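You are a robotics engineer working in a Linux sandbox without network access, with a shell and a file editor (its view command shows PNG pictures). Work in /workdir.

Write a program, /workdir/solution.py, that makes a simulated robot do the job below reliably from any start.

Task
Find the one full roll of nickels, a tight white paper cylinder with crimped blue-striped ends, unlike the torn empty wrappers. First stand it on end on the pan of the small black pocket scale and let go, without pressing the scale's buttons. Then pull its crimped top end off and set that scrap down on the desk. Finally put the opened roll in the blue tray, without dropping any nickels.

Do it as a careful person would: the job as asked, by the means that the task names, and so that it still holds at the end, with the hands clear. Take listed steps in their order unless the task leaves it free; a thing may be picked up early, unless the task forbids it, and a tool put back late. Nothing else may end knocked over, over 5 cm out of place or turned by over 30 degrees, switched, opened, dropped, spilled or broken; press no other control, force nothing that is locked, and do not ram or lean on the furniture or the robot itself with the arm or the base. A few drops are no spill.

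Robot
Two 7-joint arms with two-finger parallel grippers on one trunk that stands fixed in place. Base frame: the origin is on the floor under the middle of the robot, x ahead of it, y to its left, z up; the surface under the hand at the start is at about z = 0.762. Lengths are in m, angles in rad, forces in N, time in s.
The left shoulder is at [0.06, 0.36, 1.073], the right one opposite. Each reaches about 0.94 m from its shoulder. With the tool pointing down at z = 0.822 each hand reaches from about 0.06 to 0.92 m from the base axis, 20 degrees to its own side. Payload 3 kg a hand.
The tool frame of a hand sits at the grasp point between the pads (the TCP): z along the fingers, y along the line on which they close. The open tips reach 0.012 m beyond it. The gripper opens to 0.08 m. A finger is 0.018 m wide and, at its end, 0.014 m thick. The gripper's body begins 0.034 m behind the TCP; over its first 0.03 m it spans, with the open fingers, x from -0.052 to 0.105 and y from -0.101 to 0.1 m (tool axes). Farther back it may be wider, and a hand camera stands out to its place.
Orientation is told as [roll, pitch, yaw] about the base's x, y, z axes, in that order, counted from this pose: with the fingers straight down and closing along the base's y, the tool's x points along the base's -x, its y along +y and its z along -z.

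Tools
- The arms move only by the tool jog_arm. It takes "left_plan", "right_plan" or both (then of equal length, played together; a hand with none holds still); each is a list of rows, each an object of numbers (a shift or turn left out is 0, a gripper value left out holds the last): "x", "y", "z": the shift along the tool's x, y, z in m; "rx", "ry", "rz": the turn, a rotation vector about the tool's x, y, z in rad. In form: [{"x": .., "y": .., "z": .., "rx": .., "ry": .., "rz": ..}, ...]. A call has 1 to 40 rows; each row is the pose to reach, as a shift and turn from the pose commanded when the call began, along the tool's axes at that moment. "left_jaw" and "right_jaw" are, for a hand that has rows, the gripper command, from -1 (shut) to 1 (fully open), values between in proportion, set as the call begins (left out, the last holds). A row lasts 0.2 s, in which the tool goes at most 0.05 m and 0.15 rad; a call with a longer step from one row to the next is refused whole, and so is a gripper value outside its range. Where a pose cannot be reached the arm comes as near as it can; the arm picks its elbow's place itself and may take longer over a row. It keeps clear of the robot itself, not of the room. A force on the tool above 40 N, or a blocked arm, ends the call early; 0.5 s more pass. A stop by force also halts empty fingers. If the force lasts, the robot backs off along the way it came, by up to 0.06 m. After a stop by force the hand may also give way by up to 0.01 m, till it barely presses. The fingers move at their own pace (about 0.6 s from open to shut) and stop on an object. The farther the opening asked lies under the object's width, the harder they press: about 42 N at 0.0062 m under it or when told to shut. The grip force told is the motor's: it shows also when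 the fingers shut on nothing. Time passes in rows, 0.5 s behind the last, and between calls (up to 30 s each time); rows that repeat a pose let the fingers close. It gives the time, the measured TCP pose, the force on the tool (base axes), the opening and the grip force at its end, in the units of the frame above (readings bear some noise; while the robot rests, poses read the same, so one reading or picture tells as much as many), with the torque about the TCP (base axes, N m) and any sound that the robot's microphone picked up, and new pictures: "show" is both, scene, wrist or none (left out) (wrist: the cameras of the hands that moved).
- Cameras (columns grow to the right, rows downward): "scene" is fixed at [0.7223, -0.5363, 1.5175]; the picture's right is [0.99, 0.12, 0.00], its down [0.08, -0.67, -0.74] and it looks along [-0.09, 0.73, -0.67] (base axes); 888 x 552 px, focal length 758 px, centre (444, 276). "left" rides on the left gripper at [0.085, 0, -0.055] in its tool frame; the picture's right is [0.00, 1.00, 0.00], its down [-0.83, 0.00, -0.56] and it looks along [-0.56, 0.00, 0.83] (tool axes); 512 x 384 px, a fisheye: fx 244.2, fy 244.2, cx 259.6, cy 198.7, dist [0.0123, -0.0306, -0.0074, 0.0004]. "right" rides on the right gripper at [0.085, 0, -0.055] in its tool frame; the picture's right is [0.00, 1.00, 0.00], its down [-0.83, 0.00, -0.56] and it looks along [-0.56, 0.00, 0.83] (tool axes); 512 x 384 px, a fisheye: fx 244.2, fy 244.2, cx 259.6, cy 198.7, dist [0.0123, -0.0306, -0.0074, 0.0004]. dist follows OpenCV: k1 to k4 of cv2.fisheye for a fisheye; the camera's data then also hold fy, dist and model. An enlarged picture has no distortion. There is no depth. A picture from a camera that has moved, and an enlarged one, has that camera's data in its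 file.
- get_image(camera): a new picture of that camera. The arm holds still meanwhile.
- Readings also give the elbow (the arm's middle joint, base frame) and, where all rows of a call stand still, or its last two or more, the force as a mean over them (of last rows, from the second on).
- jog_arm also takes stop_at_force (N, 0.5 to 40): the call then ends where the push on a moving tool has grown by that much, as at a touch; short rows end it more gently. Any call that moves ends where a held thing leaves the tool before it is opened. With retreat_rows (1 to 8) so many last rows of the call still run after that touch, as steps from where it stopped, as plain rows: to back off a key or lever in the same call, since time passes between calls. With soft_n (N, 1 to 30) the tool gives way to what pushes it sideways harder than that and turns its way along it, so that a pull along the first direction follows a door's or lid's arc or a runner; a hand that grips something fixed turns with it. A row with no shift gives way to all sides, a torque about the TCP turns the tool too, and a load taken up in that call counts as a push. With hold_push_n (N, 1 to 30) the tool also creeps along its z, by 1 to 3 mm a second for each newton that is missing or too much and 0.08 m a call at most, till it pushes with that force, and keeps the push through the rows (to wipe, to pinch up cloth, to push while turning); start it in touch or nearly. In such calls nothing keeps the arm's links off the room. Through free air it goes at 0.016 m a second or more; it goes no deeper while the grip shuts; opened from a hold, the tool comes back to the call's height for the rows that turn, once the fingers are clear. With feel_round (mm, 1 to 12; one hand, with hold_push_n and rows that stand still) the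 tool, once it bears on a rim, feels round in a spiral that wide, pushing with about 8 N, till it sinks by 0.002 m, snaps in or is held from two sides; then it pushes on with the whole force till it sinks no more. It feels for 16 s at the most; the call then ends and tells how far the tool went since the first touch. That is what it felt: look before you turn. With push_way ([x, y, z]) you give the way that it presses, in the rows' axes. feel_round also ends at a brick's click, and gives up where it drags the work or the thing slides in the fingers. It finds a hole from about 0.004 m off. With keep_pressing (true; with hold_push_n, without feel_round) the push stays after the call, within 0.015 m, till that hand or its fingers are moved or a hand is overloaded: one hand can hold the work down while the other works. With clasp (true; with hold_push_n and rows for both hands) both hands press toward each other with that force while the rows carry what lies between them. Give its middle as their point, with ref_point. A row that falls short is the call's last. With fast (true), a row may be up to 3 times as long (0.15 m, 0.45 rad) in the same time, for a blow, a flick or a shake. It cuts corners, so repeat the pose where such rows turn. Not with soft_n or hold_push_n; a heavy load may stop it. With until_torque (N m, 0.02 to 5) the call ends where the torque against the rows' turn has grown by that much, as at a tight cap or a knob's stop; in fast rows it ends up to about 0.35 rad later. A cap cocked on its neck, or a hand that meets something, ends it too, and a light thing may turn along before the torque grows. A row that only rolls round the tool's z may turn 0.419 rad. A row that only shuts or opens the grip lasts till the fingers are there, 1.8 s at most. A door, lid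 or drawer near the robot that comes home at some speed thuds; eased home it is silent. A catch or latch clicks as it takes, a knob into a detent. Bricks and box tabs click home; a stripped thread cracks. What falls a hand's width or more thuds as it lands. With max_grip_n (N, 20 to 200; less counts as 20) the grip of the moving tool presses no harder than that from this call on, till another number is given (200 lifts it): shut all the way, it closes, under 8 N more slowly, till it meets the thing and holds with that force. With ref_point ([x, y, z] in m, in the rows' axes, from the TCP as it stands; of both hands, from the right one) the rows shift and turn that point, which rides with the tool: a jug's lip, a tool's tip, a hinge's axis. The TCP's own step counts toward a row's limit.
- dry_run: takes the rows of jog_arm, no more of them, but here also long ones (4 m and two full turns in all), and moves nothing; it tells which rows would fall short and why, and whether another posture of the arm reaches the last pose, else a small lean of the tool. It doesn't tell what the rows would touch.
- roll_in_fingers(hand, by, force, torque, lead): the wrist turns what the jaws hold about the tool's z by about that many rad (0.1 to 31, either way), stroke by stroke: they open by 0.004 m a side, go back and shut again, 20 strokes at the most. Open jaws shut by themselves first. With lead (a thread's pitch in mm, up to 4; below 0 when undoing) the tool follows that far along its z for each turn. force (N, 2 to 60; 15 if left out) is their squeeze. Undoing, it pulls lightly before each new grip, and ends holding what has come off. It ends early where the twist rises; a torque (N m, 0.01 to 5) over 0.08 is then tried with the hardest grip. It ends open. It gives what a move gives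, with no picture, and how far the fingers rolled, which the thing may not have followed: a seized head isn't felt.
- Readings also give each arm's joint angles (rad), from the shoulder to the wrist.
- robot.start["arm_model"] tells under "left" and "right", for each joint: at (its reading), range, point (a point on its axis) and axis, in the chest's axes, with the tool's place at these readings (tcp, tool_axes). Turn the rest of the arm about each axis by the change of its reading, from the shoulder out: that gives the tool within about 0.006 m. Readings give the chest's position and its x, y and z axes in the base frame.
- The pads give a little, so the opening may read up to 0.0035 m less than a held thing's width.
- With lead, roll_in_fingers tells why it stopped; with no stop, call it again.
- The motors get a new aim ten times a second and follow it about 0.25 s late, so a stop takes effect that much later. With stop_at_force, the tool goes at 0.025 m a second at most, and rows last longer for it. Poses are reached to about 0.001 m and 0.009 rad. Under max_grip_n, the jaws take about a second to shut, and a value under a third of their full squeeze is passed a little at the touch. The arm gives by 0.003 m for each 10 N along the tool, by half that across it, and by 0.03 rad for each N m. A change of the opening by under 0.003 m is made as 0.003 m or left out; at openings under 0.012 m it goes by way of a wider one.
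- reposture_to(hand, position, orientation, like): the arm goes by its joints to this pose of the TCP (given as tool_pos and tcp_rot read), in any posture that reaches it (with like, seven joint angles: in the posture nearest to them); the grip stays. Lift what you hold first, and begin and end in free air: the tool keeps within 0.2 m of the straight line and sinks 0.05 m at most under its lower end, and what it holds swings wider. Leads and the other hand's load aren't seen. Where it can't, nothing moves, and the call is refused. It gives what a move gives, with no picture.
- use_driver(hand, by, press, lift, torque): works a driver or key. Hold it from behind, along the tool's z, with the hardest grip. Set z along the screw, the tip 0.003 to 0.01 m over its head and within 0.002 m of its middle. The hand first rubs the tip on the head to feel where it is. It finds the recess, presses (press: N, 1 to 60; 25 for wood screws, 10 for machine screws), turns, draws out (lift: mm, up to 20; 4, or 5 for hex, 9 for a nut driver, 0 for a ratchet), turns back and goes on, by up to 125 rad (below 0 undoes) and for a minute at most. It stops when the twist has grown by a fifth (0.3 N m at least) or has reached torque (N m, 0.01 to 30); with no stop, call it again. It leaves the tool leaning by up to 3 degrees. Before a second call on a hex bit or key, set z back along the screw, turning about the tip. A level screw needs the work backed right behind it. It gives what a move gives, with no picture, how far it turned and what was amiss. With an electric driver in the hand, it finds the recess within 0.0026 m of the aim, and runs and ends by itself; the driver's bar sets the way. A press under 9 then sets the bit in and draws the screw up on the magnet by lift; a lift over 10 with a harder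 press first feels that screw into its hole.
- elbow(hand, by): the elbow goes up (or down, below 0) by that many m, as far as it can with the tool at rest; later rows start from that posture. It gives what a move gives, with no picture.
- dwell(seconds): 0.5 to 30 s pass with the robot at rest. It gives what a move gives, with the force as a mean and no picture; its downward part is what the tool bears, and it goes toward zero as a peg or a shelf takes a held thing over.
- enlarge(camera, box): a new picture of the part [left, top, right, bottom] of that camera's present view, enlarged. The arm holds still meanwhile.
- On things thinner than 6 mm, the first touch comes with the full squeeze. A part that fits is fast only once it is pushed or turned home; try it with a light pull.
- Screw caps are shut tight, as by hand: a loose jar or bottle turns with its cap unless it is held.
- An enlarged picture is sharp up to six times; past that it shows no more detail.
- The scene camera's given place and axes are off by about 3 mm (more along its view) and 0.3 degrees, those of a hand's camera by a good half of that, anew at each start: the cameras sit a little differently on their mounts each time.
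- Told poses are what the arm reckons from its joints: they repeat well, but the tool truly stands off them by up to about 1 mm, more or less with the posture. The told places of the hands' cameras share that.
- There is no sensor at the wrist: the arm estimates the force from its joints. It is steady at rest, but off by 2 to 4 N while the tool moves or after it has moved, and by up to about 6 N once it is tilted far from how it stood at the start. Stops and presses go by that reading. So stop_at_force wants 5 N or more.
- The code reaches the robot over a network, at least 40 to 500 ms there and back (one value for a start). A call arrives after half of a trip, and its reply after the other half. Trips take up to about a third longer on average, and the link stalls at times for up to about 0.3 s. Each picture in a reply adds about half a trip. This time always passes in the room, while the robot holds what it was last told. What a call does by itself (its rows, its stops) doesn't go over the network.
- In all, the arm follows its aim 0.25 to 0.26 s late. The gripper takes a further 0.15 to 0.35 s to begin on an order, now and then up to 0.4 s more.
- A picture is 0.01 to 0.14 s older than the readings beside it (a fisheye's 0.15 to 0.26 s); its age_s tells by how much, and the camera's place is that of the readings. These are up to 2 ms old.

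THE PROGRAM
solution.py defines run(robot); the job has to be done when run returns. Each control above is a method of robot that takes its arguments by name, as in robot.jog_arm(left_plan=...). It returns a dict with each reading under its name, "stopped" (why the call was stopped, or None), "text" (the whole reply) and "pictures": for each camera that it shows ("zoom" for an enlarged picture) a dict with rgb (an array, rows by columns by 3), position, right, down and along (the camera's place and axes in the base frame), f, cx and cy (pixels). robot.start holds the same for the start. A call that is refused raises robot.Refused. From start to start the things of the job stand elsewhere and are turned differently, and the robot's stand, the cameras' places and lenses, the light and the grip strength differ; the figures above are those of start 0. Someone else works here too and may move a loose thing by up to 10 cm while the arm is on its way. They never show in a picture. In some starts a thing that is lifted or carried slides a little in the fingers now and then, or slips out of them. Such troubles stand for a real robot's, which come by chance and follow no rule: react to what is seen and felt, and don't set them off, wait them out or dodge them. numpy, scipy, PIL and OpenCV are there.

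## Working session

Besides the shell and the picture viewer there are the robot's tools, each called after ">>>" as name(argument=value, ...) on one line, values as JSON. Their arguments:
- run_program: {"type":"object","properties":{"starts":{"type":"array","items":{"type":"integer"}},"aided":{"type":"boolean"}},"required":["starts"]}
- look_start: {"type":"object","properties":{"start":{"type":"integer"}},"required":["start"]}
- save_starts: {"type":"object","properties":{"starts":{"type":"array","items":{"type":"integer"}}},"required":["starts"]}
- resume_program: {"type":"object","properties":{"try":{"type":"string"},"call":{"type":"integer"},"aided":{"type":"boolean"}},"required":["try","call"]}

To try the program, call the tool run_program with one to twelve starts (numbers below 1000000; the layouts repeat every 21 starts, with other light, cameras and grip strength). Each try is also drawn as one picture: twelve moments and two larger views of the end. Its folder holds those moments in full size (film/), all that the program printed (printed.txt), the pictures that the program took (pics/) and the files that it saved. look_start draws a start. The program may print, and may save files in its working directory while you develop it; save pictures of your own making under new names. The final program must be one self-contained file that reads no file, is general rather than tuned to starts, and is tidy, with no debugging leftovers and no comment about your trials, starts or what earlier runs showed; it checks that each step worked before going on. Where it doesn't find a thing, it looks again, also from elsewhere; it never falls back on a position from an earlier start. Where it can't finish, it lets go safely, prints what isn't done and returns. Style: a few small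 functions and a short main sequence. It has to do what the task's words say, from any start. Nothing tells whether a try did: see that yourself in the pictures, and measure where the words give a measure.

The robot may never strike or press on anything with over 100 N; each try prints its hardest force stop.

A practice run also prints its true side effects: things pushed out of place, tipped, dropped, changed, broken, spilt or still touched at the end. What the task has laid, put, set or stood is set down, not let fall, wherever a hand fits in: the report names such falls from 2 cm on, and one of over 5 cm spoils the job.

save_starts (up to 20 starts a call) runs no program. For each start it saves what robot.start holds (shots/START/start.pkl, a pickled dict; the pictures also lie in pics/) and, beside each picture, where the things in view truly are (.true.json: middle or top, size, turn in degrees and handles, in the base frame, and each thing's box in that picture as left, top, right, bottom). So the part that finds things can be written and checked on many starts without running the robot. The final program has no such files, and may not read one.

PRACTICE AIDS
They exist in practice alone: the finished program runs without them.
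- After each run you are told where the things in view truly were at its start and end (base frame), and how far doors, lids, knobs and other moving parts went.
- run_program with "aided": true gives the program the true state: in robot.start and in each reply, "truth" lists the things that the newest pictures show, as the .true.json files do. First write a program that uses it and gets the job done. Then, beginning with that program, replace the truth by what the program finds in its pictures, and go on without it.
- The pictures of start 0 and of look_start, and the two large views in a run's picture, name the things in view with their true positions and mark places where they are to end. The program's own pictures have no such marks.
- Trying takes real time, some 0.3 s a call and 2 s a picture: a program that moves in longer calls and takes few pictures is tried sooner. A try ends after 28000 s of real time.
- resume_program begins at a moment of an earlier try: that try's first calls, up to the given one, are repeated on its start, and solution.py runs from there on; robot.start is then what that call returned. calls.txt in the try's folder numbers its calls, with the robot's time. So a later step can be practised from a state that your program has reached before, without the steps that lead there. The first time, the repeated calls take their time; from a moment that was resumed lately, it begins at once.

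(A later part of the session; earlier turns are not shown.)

```bash
cd /workdir && cat solution.py
```

```text
"""Weigh a roll of nickels, pull its crimped end off and stand it in the blue tray.

The right hand holds the roll upright throughout; the left hand looks on and pulls the end off.
Things are found by fitting their shapes to the pictures. A roll is six numbers: its centre and
the unit vector to its top. The place of the pan or the tray is (x, y, yaw).
"""
import cv2
import numpy as np
from scipy.spatial.transform import Rotation

HANDS = ('left', 'right')
LEFT, UP = np.array([0.0, 1.0, 0.0]), np.array([0.0, 0.0, 1.0])
RIGHT_SHOULDER = np.array([0.06, -0.36])
HANDY = np.array([0.5, 0.2, 0.762])  # where the left hand works with ease
DESK, TRAY_FLOOR, TRAY_RIM, PAN = 0.762, 0.767, 0.790, 0.780  # heights
RADIUS, LENGTH, BAND, STRIPES = 0.0114, 0.0794, 0.005, 18  # the roll and its striped ends
BUTTON = (-0.072, 0.028)  # the scale's green button, from the middle of its pan
STANDPOINTS = {'left': ((0.50, 0.30, 72), (0.46, 0.16, 88), (0.58, 0.16, 72), (0.44, 0.34, 88)),  # x, y, pitch
               'right': ((0.50, -0.18, 72), (0.46, -0.10, 88), (0.62, -0.10, 72), (0.60, -0.32, 72))}
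TRIES = 5
RANDOM = np.random.default_rng(0)


class Setback(Exception):
    """A step did not work and may be tried again."""


# ---------------------------------------------------------------- geometry

def unit(v):
    return v / np.maximum(np.linalg.norm(v, axis=-1, keepdims=True), 1e-9)


def apart(a, b):
    return np.linalg.norm(a[:2] - b[:2])


def heading(azimuth):
    return np.array([np.cos(np.radians(azimuth)), np.sin(np.radians(azimuth)), 0.0])


def outward(point):
    """Azimuth in degrees from the right shoulder to a point."""
    x, y = point[:2] - RIGHT_SHOULDER
    return np.degrees(np.arctan2(y, x))


def pointing(azimuth, pitch):
    """Tool axes for fingers that point `pitch` degrees below level, with the camera underneath."""
    cos, sin = np.cos(np.radians(pitch)), np.sin(np.radians(pitch))
    x, z = -sin * heading(azimuth) - cos * UP, cos * heading(azimuth) - sin * UP
    return np.c_[x, np.cross(z, x), z]


def foot_of(roll):
    return roll[:3] - roll[3:] * LENGTH / 2


def lean_of(roll):
    return np.degrees(np.arccos(np.clip(roll[5], -1, 1)))


def grid(xs, ys, z):
    return np.stack(np.broadcast_arrays(xs[:, None], ys, z), -1)


def placed(places, points):
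    """Points given in a flat thing's own frame, for each of its places."""
    points = np.asarray(points)
    flat = places[:, :1] + 1j * places[:, 1:2] + np.exp(1j * places[:, 2:]) * (points[:, 0] + 1j * points[:, 1])
    return np.stack(np.broadcast_arrays(flat.real, flat.imag, points[:, 2]), -1)


def border(half_x, half_y, z):
    return [(half_x * a, half_y * b, z)
            for s in np.linspace(-0.8, 0.8, 6) for a, b in ((s, -1), (s, 1), (-1, s), (1, s))]


# ---------------------------------------------------------------- the robot

class Bot:
    """The robot in base-frame terms, with what is known of the roll and the tray."""

    def __init__(self, robot):
        self.robot, self.reply = robot, robot.start
        self.aim = {hand: self.pose(hand) for hand in HANDS}
        self.views = {name: (picture, self.aim.get(name)) for name, picture in robot.start['pictures'].items()}
        self.heard = ''
        self.tray = None
        self.standing = None  # the roll where it last stood
        self.grip = None  # the roll in the right tool's frame
        self.ends = 2  # the striped ends that the roll has
        self.pinch_height = 0.005  # of the left grasp point above the roll's top

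    def pose(self, hand):
        axes = Rotation.from_euler('xyz', self.reply[hand + '_tcp_rot']).as_matrix() @ np.diag([-1.0, 1.0, -1.0])
        return np.array(self.reply[hand + '_tool_pos']), axes

    def holds(self, hand):
        return self.reply[hand + '_grip_force'] > 8 and 0.012 < self.reply[hand + '_finger_gap'] < 0.028

    def tension(self):
        return (self.reply['right_wrist_force'][2] - self.reply['left_wrist_force'][2]) / 2

    def follow(self, paths, **options):
        """Take hands through rows of base-frame shifts and turns; tell whether they got to the end."""
        for hand, path in paths.items():
            origin, axes = self.aim[hand]
            rows = (path.reshape(-1, 3) @ axes).reshape(-1, 6).tolist()
            options[hand + '_plan'] = [dict(zip(('x', 'y', 'z', 'rx', 'ry', 'rz'), row)) for row in rows]
        self.reply = self.robot.jog_arm(**{key: value for key, value in options.items() if value is not None})
        self.heard += ''.join(line for line in self.reply['text'].splitlines() if line.startswith('heard'))
        for hand, path in paths.items():
            origin, axes = self.aim[hand]
            self.aim[hand] = origin + path[-1, :3], Rotation.from_rotvec(path[-1, 3:]).as_matrix() @ axes
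        short = max(np.linalg.norm(self.pose(hand)[0] - self.aim[hand][0]) for hand in paths)
        if self.reply['stopped'] or short > 0.008:
            self.aim = {hand: self.pose(hand) for hand in HANDS}
            return False
        return True

    def move(self, hand, position, axes=None, step=0.035, pause=0, jaw=None, stop=None):
        """Go straight to a pose, and tell whether the hand got there."""
        shift = position - self.aim[hand][0]
        turn = np.zeros(3) if axes is None else Rotation.from_matrix(axes @ self.aim[hand][1].T).as_rotvec()
        count = int(min(max(np.linalg.norm(shift) / step, np.linalg.norm(turn) / 0.09) + 1, 40 - pause))
        path = np.outer(np.minimum(np.arange(1, count + pause + 1) / count, 1), np.r_[shift, turn])
        return self.follow({hand: path}, stop_at_force=stop, **{hand + '_jaw': jaw})

    def shift(self, hand, by, **options):
        return self.move(hand, self.aim[hand][0] + by, **options)

    def jaws(self, hand, opening):
        self.shift(hand, 0, jaw=opening, pause=5)

    def look(self, camera):
        return prepared(self.robot.get_image(camera=camera)['pictures'][camera])

    def camera(self, name):
        """A camera's data at the present pose, without taking a picture."""
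        picture, then = self.views[name]
        if then is None:
            return picture
        position, axes = self.pose(name)
        turn = axes @ then[1].T
        return dict(picture, position=position + turn @ (picture['position'] - then[0]),
                    **{key: turn @ picture[key] for key in ('right', 'down', 'along')})

    def zoom(self, name, point, radius):
        """An enlarged picture of a ball round a point, or None if that is out of view."""
        camera = self.camera(name)
        size = np.array(camera['rgb'].shape[1::-1])
        middle = np.ravel(pixels(camera, point[None]))
        half = camera['f'] * np.arctan(radius / np.linalg.norm(point - camera['position']))
        if (middle < 0).any() or (middle > size).any():
            return None
        box = np.r_[np.maximum(middle - half, 0), np.minimum(middle + half, size)].astype(int).tolist()
        return prepared(self.robot.enlarge(camera=name, box=box)['pictures']['zoom'])

    def held(self):
        position, axes = self.pose('right')
        return np.r_[position + axes @ self.grip[:3], axes @ self.grip[3:]]

    def note_held(self, roll):
        """Remember how the roll sits in the right hand; the pads centre it sideways."""
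        position, axes = self.pose('right')
        self.grip = np.r_[(roll[:3] - position) @ axes * [1, 0, 1], unit(roll[3:] @ axes * [1, 0, 1])]


# ---------------------------------------------------------------- seeing

def prepared(picture):
    """Add logarithmic colours, balanced so that the brightest things in the picture are white."""
    log = np.log(cv2.GaussianBlur(np.float32(picture['rgb']), (0, 0), 0.7) + 10)
    unclipped = log[log.max(-1) <= max(np.log(260), np.median(log.max(-1)))]
    white = np.median(unclipped[unclipped[:, 1] >= np.percentile(unclipped[:, 1], 95)], axis=0)
    return dict(picture, log=log - white)


def pixels(picture, points):
    """Where points show in a picture; those behind the gripper's body or fingers fall far outside."""
    axes = np.float32([picture['right'], picture['down'], picture['along']])
    x, y, z = np.moveaxis(np.float32(points - picture['position']) @ axes.T, -1, 0)
    if picture.get('model') == 'fisheye':
        off_axis = np.maximum(np.hypot(x, y), 1e-9)
        angle = np.minimum(np.arctan2(off_axis, z), 1.4)
        scale = angle * np.polyval(np.float32([*picture['dist'][::-1], 1]), angle ** 2) / off_axis
    else:
        scale = 1 / np.maximum(z, 1e-4)
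    hidden = (y > 0.78 * z) | (y > 0.25 * z) & (y < 0.55 * z) & picture.get('between_fingers', False)
    scale = picture['f'] * np.where(hidden, 1e4, scale)
    return np.float32(picture['cx'] + x * scale), np.float32(picture['cy'] + y * scale)


def colours(picture, points):
    """Logarithmic colours at a table of points, NaN where they are out of sight."""
    return cv2.remap(picture['log'], *pixels(picture, points), cv2.INTER_LINEAR, borderValue=(np.nan,) * 3)


def soft(contrast, scale):
    return np.nan_to_num(np.tanh(contrast / scale))


def blue(seen):
    return np.clip(np.nan_to_num(seen[..., 2] - seen[..., 0] - 0.2) / 0.25, 0, 1)


def green(seen):
    return np.clip(np.nan_to_num(seen[..., 1] - np.maximum(seen[..., 0], seen[..., 2])) / 0.12, 0, 1)


def climb(score, start, spread, rounds):
    """Maximise score(guesses, tolerance) by the cross-entropy method, with a shrinking tolerance."""
    mean, cover = start, np.diag(np.square(spread))
    for k in range(rounds):
        guesses = RANDOM.multivariate_normal(mean, cover, 400, method='eigh')
        scores = score(guesses, 0.003 * 0.8 ** k)
        best = guesses[np.argsort(-scores)[:30]]
        mean, cover = best.mean(0), 0.8 * np.cov(best.T) + 0.3 * cover
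    return mean, scores.max()


def on_roll(picture, rolls, along, across, front):
    """Colours at points along each roll's axis, across it and toward the camera."""
    centres, axes = rolls[:, :3], unit(rolls[:, 3:])
    side = unit(np.cross(axes, picture['position'] - centres))
    local = np.stack(np.broadcast_arrays(along[:, None], across, front), -1)
    points = centres[:, None] + local.reshape(-1, 3) @ np.stack([axes, side, np.cross(side, axes)], 1)
    return colours(picture, points).reshape(len(rolls), *local.shape)


def roll_outline(picture, rolls, margin):
    """How sharply both long sides stand out, and how mottled the paper and the ground beside it are."""
    across = np.array([-RADIUS - margin, RADIUS + margin, -RADIUS + margin, RADIUS - margin])
    seen = on_roll(picture, rolls, np.linspace(-0.036, 0.036, 16), across, 0)
    outside, inside = seen[:, :, :2], seen[:, :, 2:]
    sharp = np.sqrt(soft(np.linalg.norm(outside - inside, axis=-1), 0.6).mean(1).prod(1))
    mottled = sum(np.linalg.norm(part.std((1, 2)), axis=-1) for part in (outside[:, :8], inside[:, 3:-3]))
    return sharp, np.tanh(np.nan_to_num(mottled, nan=9) / 0.8)


def roll_bands(picture, rolls, margin):
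    """How purely striped the foot and the top are, and how much darker than the paper between."""
    turn = np.linspace(-2.5, 2.5, 20, endpoint=False) * 2 * np.pi / STRIPES
    inset = np.array([BAND / 2, BAND - min(margin, 0.002), BAND + margin, 0.014])
    along = np.r_[inset - LENGTH / 2, LENGTH / 2 - inset]
    rings = on_roll(picture, rolls, along, RADIUS * np.sin(turn), RADIUS * np.cos(turn))[..., 0].reshape(-1, 2, 4, 20)
    purity = np.nan_to_num(np.abs(rings @ np.exp(1j * STRIPES * turn)) / 10 / (np.sqrt(2) * rings.std(-1) + 0.05))
    level = rings.mean(-1)
    return purity[..., :3] @ [0.5, 0.5, -0.5], soft(level[..., 3] - level[..., 0], 0.3).mean(1)


def fit_roll(picture, guess, ends, lean):
    """The roll near a guess, or None unless it shows its outline and so many striped ends."""
    finest = 1.3 * np.linalg.norm(guess[:3] - picture['position']) / picture['f']

    def score(rolls, tolerance):
        margin = max(tolerance, finest)
        stripes, dark = roll_bands(picture, rolls, margin)
        sharp = roll_outline(picture, rolls, margin)[0]
        return sharp + np.maximum(stripes, 0.3).mean(1) + 0.5 * dark * (tolerance > 0.0015)

    for shift in (0.006, 0.003, 0.012):
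        roll = climb(score, guess, np.repeat([shift, lean], 3), 18)[0]
        roll = np.r_[roll[:3], unit(roll[3:])]
        stripes = roll_bands(picture, roll[None], finest)[0][0]
        if stripes[:ends].min() > 0.42 and roll_outline(picture, roll[None], finest + 0.0003)[0][0] > 0.28:
            return roll
    return None


def close_look(bot, camera, guess, ends, between_fingers=False, lean=0.07):
    picture = bot.zoom(camera, guess[:3], 0.06)
    return picture and fit_roll(dict(picture, between_fingers=between_fingers), guess, ends, lean)


def spot_roll(bot, camera):
    """The roll where it last stood, or else a plain standing cylinder that proves to have its stripes."""
    roll = None if bot.standing is None else close_look(bot, camera, bot.standing, bot.ends)
    if roll is not None:
        return roll
    picture = bot.look(camera)
    centres = grid(np.arange(0.35, 1.0, 0.003), np.arange(-0.55, 0.55, 0.003), DESK + LENGTH / 2).reshape(-1, 3)
    rolls = np.c_[centres, np.tile(UP, (len(centres), 1))]
    scores = np.concatenate([np.subtract(*roll_outline(picture, part, 0.004)) for part in np.array_split(rolls, 20)])
    for _ in range(4):
        guess = rolls[scores.argmax()]
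        roll = close_look(bot, camera, guess, bot.ends)
        if roll is not None:
            return roll
        scores[np.linalg.norm(centres - guess[:3], axis=1) < 0.025] = -np.inf
    return None


def tray_score(picture, places, tolerance):
    """A blue rectangle of the tray's size."""
    inside, outside, floor = (blue(colours(picture, placed(places, border(0.063 + grow, 0.048 + grow, TRAY_RIM))))
                              for grow in (-0.003 - tolerance, 0.003 + tolerance, -0.025))
    return 0.8 * (inside * (1 - outside)).mean(1) + 0.2 * floor.mean(1)


def scale_score(picture, places, tolerance):
    """A green button, a bright display and a square pan that is brighter than the case round it."""
    def seen(points):
        return colours(picture, placed(places, points))

    button = green(seen([(BUTTON[0] + a, BUTTON[1] + b, 0.775) for a in (-0.003, 0.003) for b in (-0.004, 0.004)]))
    display, before, behind = (seen([(a, b, 0.774) for b in (-0.015, 0, 0.015)])[..., 1]
                               for a in (-0.054, -0.064, -0.044))
    pan, case = (seen(border(half, half, PAN))[..., 1] for half in (0.032 - tolerance, 0.036))
    marks = button, soft(display - np.maximum(before, behind), 0.3), soft(pan - case, 0.3)
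    return sum(mark.mean(1) for mark in marks) / 3


def fit_flat(picture, score, colour, mark, least):
    """The place of a flat thing that shows a colour at a mark of its own, or None."""
    points = grid(np.arange(0.3, 1.0, 0.002), np.arange(-0.55, 0.55, 0.002), PAN)
    spots = points[cv2.blur(colour(colours(picture, points)), (3, 3)) > 0.5]
    if not len(spots):
        return None
    places = np.c_[RANDOM.choice(spots, 20000)[:, :2], RANDOM.uniform(-np.pi, np.pi, 20000)]
    places[:, :2] = placed(places, [(-mark[0], -mark[1], 0)])[:, 0, :2]
    start = places[score(picture, places, 0.004).argmax()]
    place, best = climb(lambda guesses, tolerance: score(picture, guesses, tolerance), start, [0.004, 0.004, 0.08], 8)
    return place if best > least else None


def spot_tray(bot, camera):
    return fit_flat(bot.look(camera), tray_score, blue, (0, 0), 0.62)


def spot_scale(bot, camera):
    return fit_flat(bot.look(camera), scale_score, green, BUTTON, 0.75)


def cluttered(picture, points):
    """Which of a table of points on the desk show anything but bare wood."""
    seen = colours(picture, points)
    edges = cv2.morphologyEx(seen, cv2.MORPH_GRADIENT, np.ones((3, 3))).max(-1)
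    return (edges > 0.45) | (seen[..., 0] - seen[..., 1] > 0.65) | (blue(seen) > 0.5) | np.isnan(seen[..., 0])


def spot_bare_desk(bot, camera):
    """A point of bare wood to the left of the held roll, with room for the hand behind it."""
    points = grid(np.arange(0.36, 0.74, 0.004), np.arange(-0.3, 0.56, 0.004), DESK)
    free = cv2.dilate(np.uint8(cluttered(bot.look(camera), points)), np.ones((21, 48)), anchor=(12, 10)) == 0
    distance = np.linalg.norm(points - HANDY, axis=-1)
    free &= (points[..., 1] > bot.held()[1] + 0.13) & (distance < 0.2)
    return points[free][distance[free].argmin()] if free.any() else None


def cameras(bot, hand, first):
    """Cameras to look with: the first ones as they stand, then a hand's from one standpoint after another."""
    yield from first
    for x, y, pitch in STANDPOINTS[hand]:
        bot.move(hand, np.array([x, y, 1.04]), pointing(0, pitch))
        yield from (hand, 'scene')


def find(bot, what, spot, hand, first=()):
    for camera in cameras(bot, hand, first):
        found = spot(bot, camera)
        if found is not None:
            return found
    raise Setback(f'the {what} was not found')


def find_roll(bot):
    bot.standing = find(bot, 'standing roll', spot_roll, 'right', () if bot.standing is None else HANDS[::-1])
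    return bot.standing


def scale_again(bot):
    return find(bot, 'scale', spot_scale, 'left', ['right'])


def tray_again(bot):
    if bot.holds('right'):
        bot.move('left', foot_of(bot.held()) + 0.14 * LEFT + 0.17 * UP, pointing(-90, 60))
    bot.tray = find(bot, 'tray', spot_tray, 'left', ['left'])
    return bot.tray


# ---------------------------------------------------------------- handling

def release(bot, hand):
    """Open the fingers, draw them back along their length and lift the hand clear."""
    bot.jaws(hand, 0.4)
    bot.shift(hand, -0.06 * bot.aim[hand][1][:, 2], step=0.012)
    bot.shift(hand, 0.06 * UP, step=0.02)


def touch_down(bot, hand, position, axes):
    """Lower the load gently until it meets the ground near the given pose."""
    bot.move(hand, position + 0.007 * UP, axes, step=0.008)
    for _ in range(3):
        bot.move(hand, position - 0.012 * UP, axes, step=0.001, stop=5)
        if bot.reply['stopped'] and bot.pose(hand)[0][2] < position[2] + 0.005 and bot.holds(hand):
            return
    bot.shift(hand, 0.05 * UP, step=0.012)
    raise Setback(f'the {hand} hand felt no ground where it should')


def reach_round(bot, roll, pitch, height):
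    """Bring the open fingers round the standing roll, looking at it anew on the way."""
    azimuth = outward(roll)
    axes = pointing(azimuth, pitch)
    for back in (0.13, 0.06, 0):
        grip = foot_of(roll) + height * roll[3:] - 0.006 * heading(azimuth)
        if not bot.move('right', grip - back * axes[:, 2], axes, step=0.035 if back else 0.015, jaw=0.5):
            raise Setback('the roll is out of reach')
        seen = close_look(bot, 'right', roll, bot.ends if back else 1)
        if seen is None or (not back and apart(seen, roll) > 0.008):
            raise Setback('the roll is no longer where it was')
        if back:
            roll = seen if lean_of(seen) > 2.5 else np.r_[seen[:3], UP]
    return roll


def hold_roll(bot, pitch=40, height=0.050):
    """Have the roll in the right hand, gripped so high above its foot."""
    if bot.holds('right'):
        return
    roll = reach_round(bot, find_roll(bot), pitch, height)
    bot.jaws('right', -1)
    bot.note_held(roll)
    bot.shift('right', 0.035 * UP, step=0.012)
    check_grip(bot)


def check_grip(bot):
    """Make sure that the roll is still held, and take note if it has slid in the fingers."""
    roll = bot.held()
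    seen = close_look(bot, 'right', roll, 1, between_fingers=True, lean=0.1) if bot.holds('right') else None
    if seen is None:
        raise Setback('the roll is not seen in the fingers')
    turned = np.linalg.norm(seen[3:] - roll[3:]) > 0.12
    if turned or abs(foot_of(seen)[2] - foot_of(roll)[2]) > 0.002:
        axis = seen[3:] if turned else roll[3:]
        bot.note_held(np.r_[foot_of(seen) + axis * LENGTH / 2, axis])


def upright_pose(bot, place, level, azimuth):
    """The right hand's pose that has the held roll upright with its foot at a place and level."""
    pitch = np.degrees(np.arctan2(-bot.grip[5], -bot.grip[3]))
    axes = pointing(azimuth, np.clip(pitch, 38, 65))
    return np.r_[place[:2], level] - axes @ foot_of(bot.grip), axes


def hover(bot, place, level, azimuth, look_again):
    """Carry the roll over a place, until a fresh look agrees that the place is still there."""
    for _ in range(TRIES):
        arrived = bot.move('right', *upright_pose(bot, place, level, azimuth), step=0.018)
        check_grip(bot)
        if not arrived:
            raise Setback('the way is blocked or out of reach')
        aimed, place = place, look_again(bot)
        if apart(place, aimed) < 0.015:
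            return place
    raise Setback('the place keeps changing')


def stand_down(bot, place, level, azimuth):
    touch_down(bot, 'right', *upright_pose(bot, place, level, azimuth))
    bot.standing = bot.held()
    release(bot, 'right')


def measure_grip(bot):
    """Place the held roll with both hands' cameras; tell whether it sits well for opening."""
    bot.move('left', foot_of(bot.held()) + 0.07 * LEFT + 0.11 * UP, pointing(-90, 43), jaw=0.2)
    by_left = close_look(bot, 'left', bot.held(), 2)
    by_right = None if by_left is None else close_look(bot, 'right', by_left, 1, between_fingers=True, lean=0)
    if by_right is None:
        raise Setback('the top of the roll cannot be made out')
    bot.note_held((by_left + by_right) / 2)
    roll = bot.held()
    return lean_of(roll) < 5 and 0.043 < bot.pose('right')[0][2] - foot_of(roll)[2] < 0.056


def draw_loose(bot, pinch, axis):
    """Draw the pinched end up until it is heard or felt to come loose; return how far, or None."""
    slack = bot.tension()
    for rise in (0.011, 0.0125, 0.014):
        drawn = bot.holds('left') and bot.move('left', pinch + rise * axis, step=0.001, stop=18) and bot.holds('left')
        if 'pop' in bot.heard or (drawn and bot.tension() < slack + 4):
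            return rise
        if not drawn:
            break
    return None


def pinch_and_pull(bot):
    """Pinch the roll's top with the left finger tips and pull it clear; tell whether it came off.

    Both hands sink as the end comes free, so that the bared coins settle softly on the roll.
    """
    roll = bot.held()
    pinch = roll[:3] + (LENGTH / 2 + bot.pinch_height) * roll[3:] + 0.0035 * LEFT
    if bot.move('left', pinch + 0.03 * LEFT, step=0.015) and bot.move('left', pinch, step=0.005, stop=8):
        bot.jaws('left', -1)
    rise = draw_loose(bot, pinch, roll[3:])
    if rise is None:
        return False
    sink, parted, down = np.array([0.049, 0.088, 0.136]), np.array([0.011, 0.021, 0.022]), np.r_[-UP, 0, 0, 0]
    bot.follow({'left': np.outer(sink, down), 'right': np.outer(sink + parted - rise, down)})
    return True


# ---------------------------------------------------------------- the job

def stand_on_scale(bot):
    pan = find(bot, 'scale', spot_scale, 'left')
    if bot.tray is None:
        bot.tray = find(bot, 'tray', spot_tray, 'right')
    hold_roll(bot, pitch=50, height=0.053)
    azimuth = outward(pan)
    pan = hover(bot, pan, PAN + 0.03, azimuth, scale_again)
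    stand_down(bot, pan, PAN - 0.002, azimuth)
    if apart(find_roll(bot), scale_again(bot)) > 0.025:
        raise Setback('the roll is not on the pan')


def pull_end_off(bot):
    hold_roll(bot)
    hover(bot, bot.tray, TRAY_RIM + 0.19, 90, tray_again)
    if not measure_grip(bot):
        stand_on_scale(bot)
        raise Setback('the roll needs a fresh grip')
    if not pinch_and_pull(bot):
        bot.pinch_height += 0.003 if bot.reply['stopped'] or bot.holds('left') else -0.003
        release(bot, 'left')
        raise Setback('the end did not come off')
    bot.ends = 1
    bot.shift('left', -0.05 * bot.aim['left'][1][:, 2], step=0.008)


def set_scrap_down(bot):
    if not bot.holds('left'):
        raise Setback('the scrap is neither in the fingers nor seen on the desk')
    spot = find(bot, 'bare desk', spot_bare_desk, 'left')
    axes = pointing(-90, 60)
    bot.move('left', spot + 0.12 * UP, axes)
    bot.move('left', spot + 0.04 * UP, axes, step=0.02)
    touch_down(bot, 'left', spot + 0.024 * UP, axes)
    release(bot, 'left')
    near = np.arange(-0.024, 0.025, 0.004)
    if cluttered(bot.look('left'), spot + grid(near, near, 0)).mean() < 0.1:
        raise Setback('the scrap is not seen on the desk')


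def stand_in_tray(bot):
    if bot.holds('right'):
        stand_down(bot, hover(bot, bot.tray, TRAY_RIM + 0.012, 90, tray_again), TRAY_FLOOR, 90)
    if apart(find_roll(bot), tray_again(bot)) > 0.04:
        hold_roll(bot)
        raise Setback('the roll is not in the tray')


def attempt(bot, step):
    """Try a step a few times; return None once it has worked, else the last reason why not."""
    for _ in range(TRIES):
        try:
            return step(bot)
        except (Setback, bot.robot.Refused) as setback:
            reason = str(setback)
        for hand in HANDS:
            if not bot.holds(hand) and bot.aim[hand][0][2] < 0.9:
                release(bot, hand)
    return reason


def let_go(bot):
    """Lower whatever is still held until it rests, and leave it there."""
    for hand in HANDS:
        if bot.holds(hand):
            bot.move(hand, np.r_[bot.aim[hand][0][:2], DESK], step=0.005, stop=9)
            release(bot, hand)


def run(robot):
    bot = Bot(robot)
    steps = [stand_on_scale, pull_end_off, set_scrap_down, stand_in_tray]
    for done, step in enumerate(steps):
        reason = attempt(bot, step)
        if reason:
            let_go(bot)
            print('Not done:', ', '.join(rest.__name__.replace('_', ' ') for rest in steps[done:]), '-', reason)
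            return
    print('All steps taken, but something was heard to fall.' if 'thud' in bot.heard else 'Done.')
```

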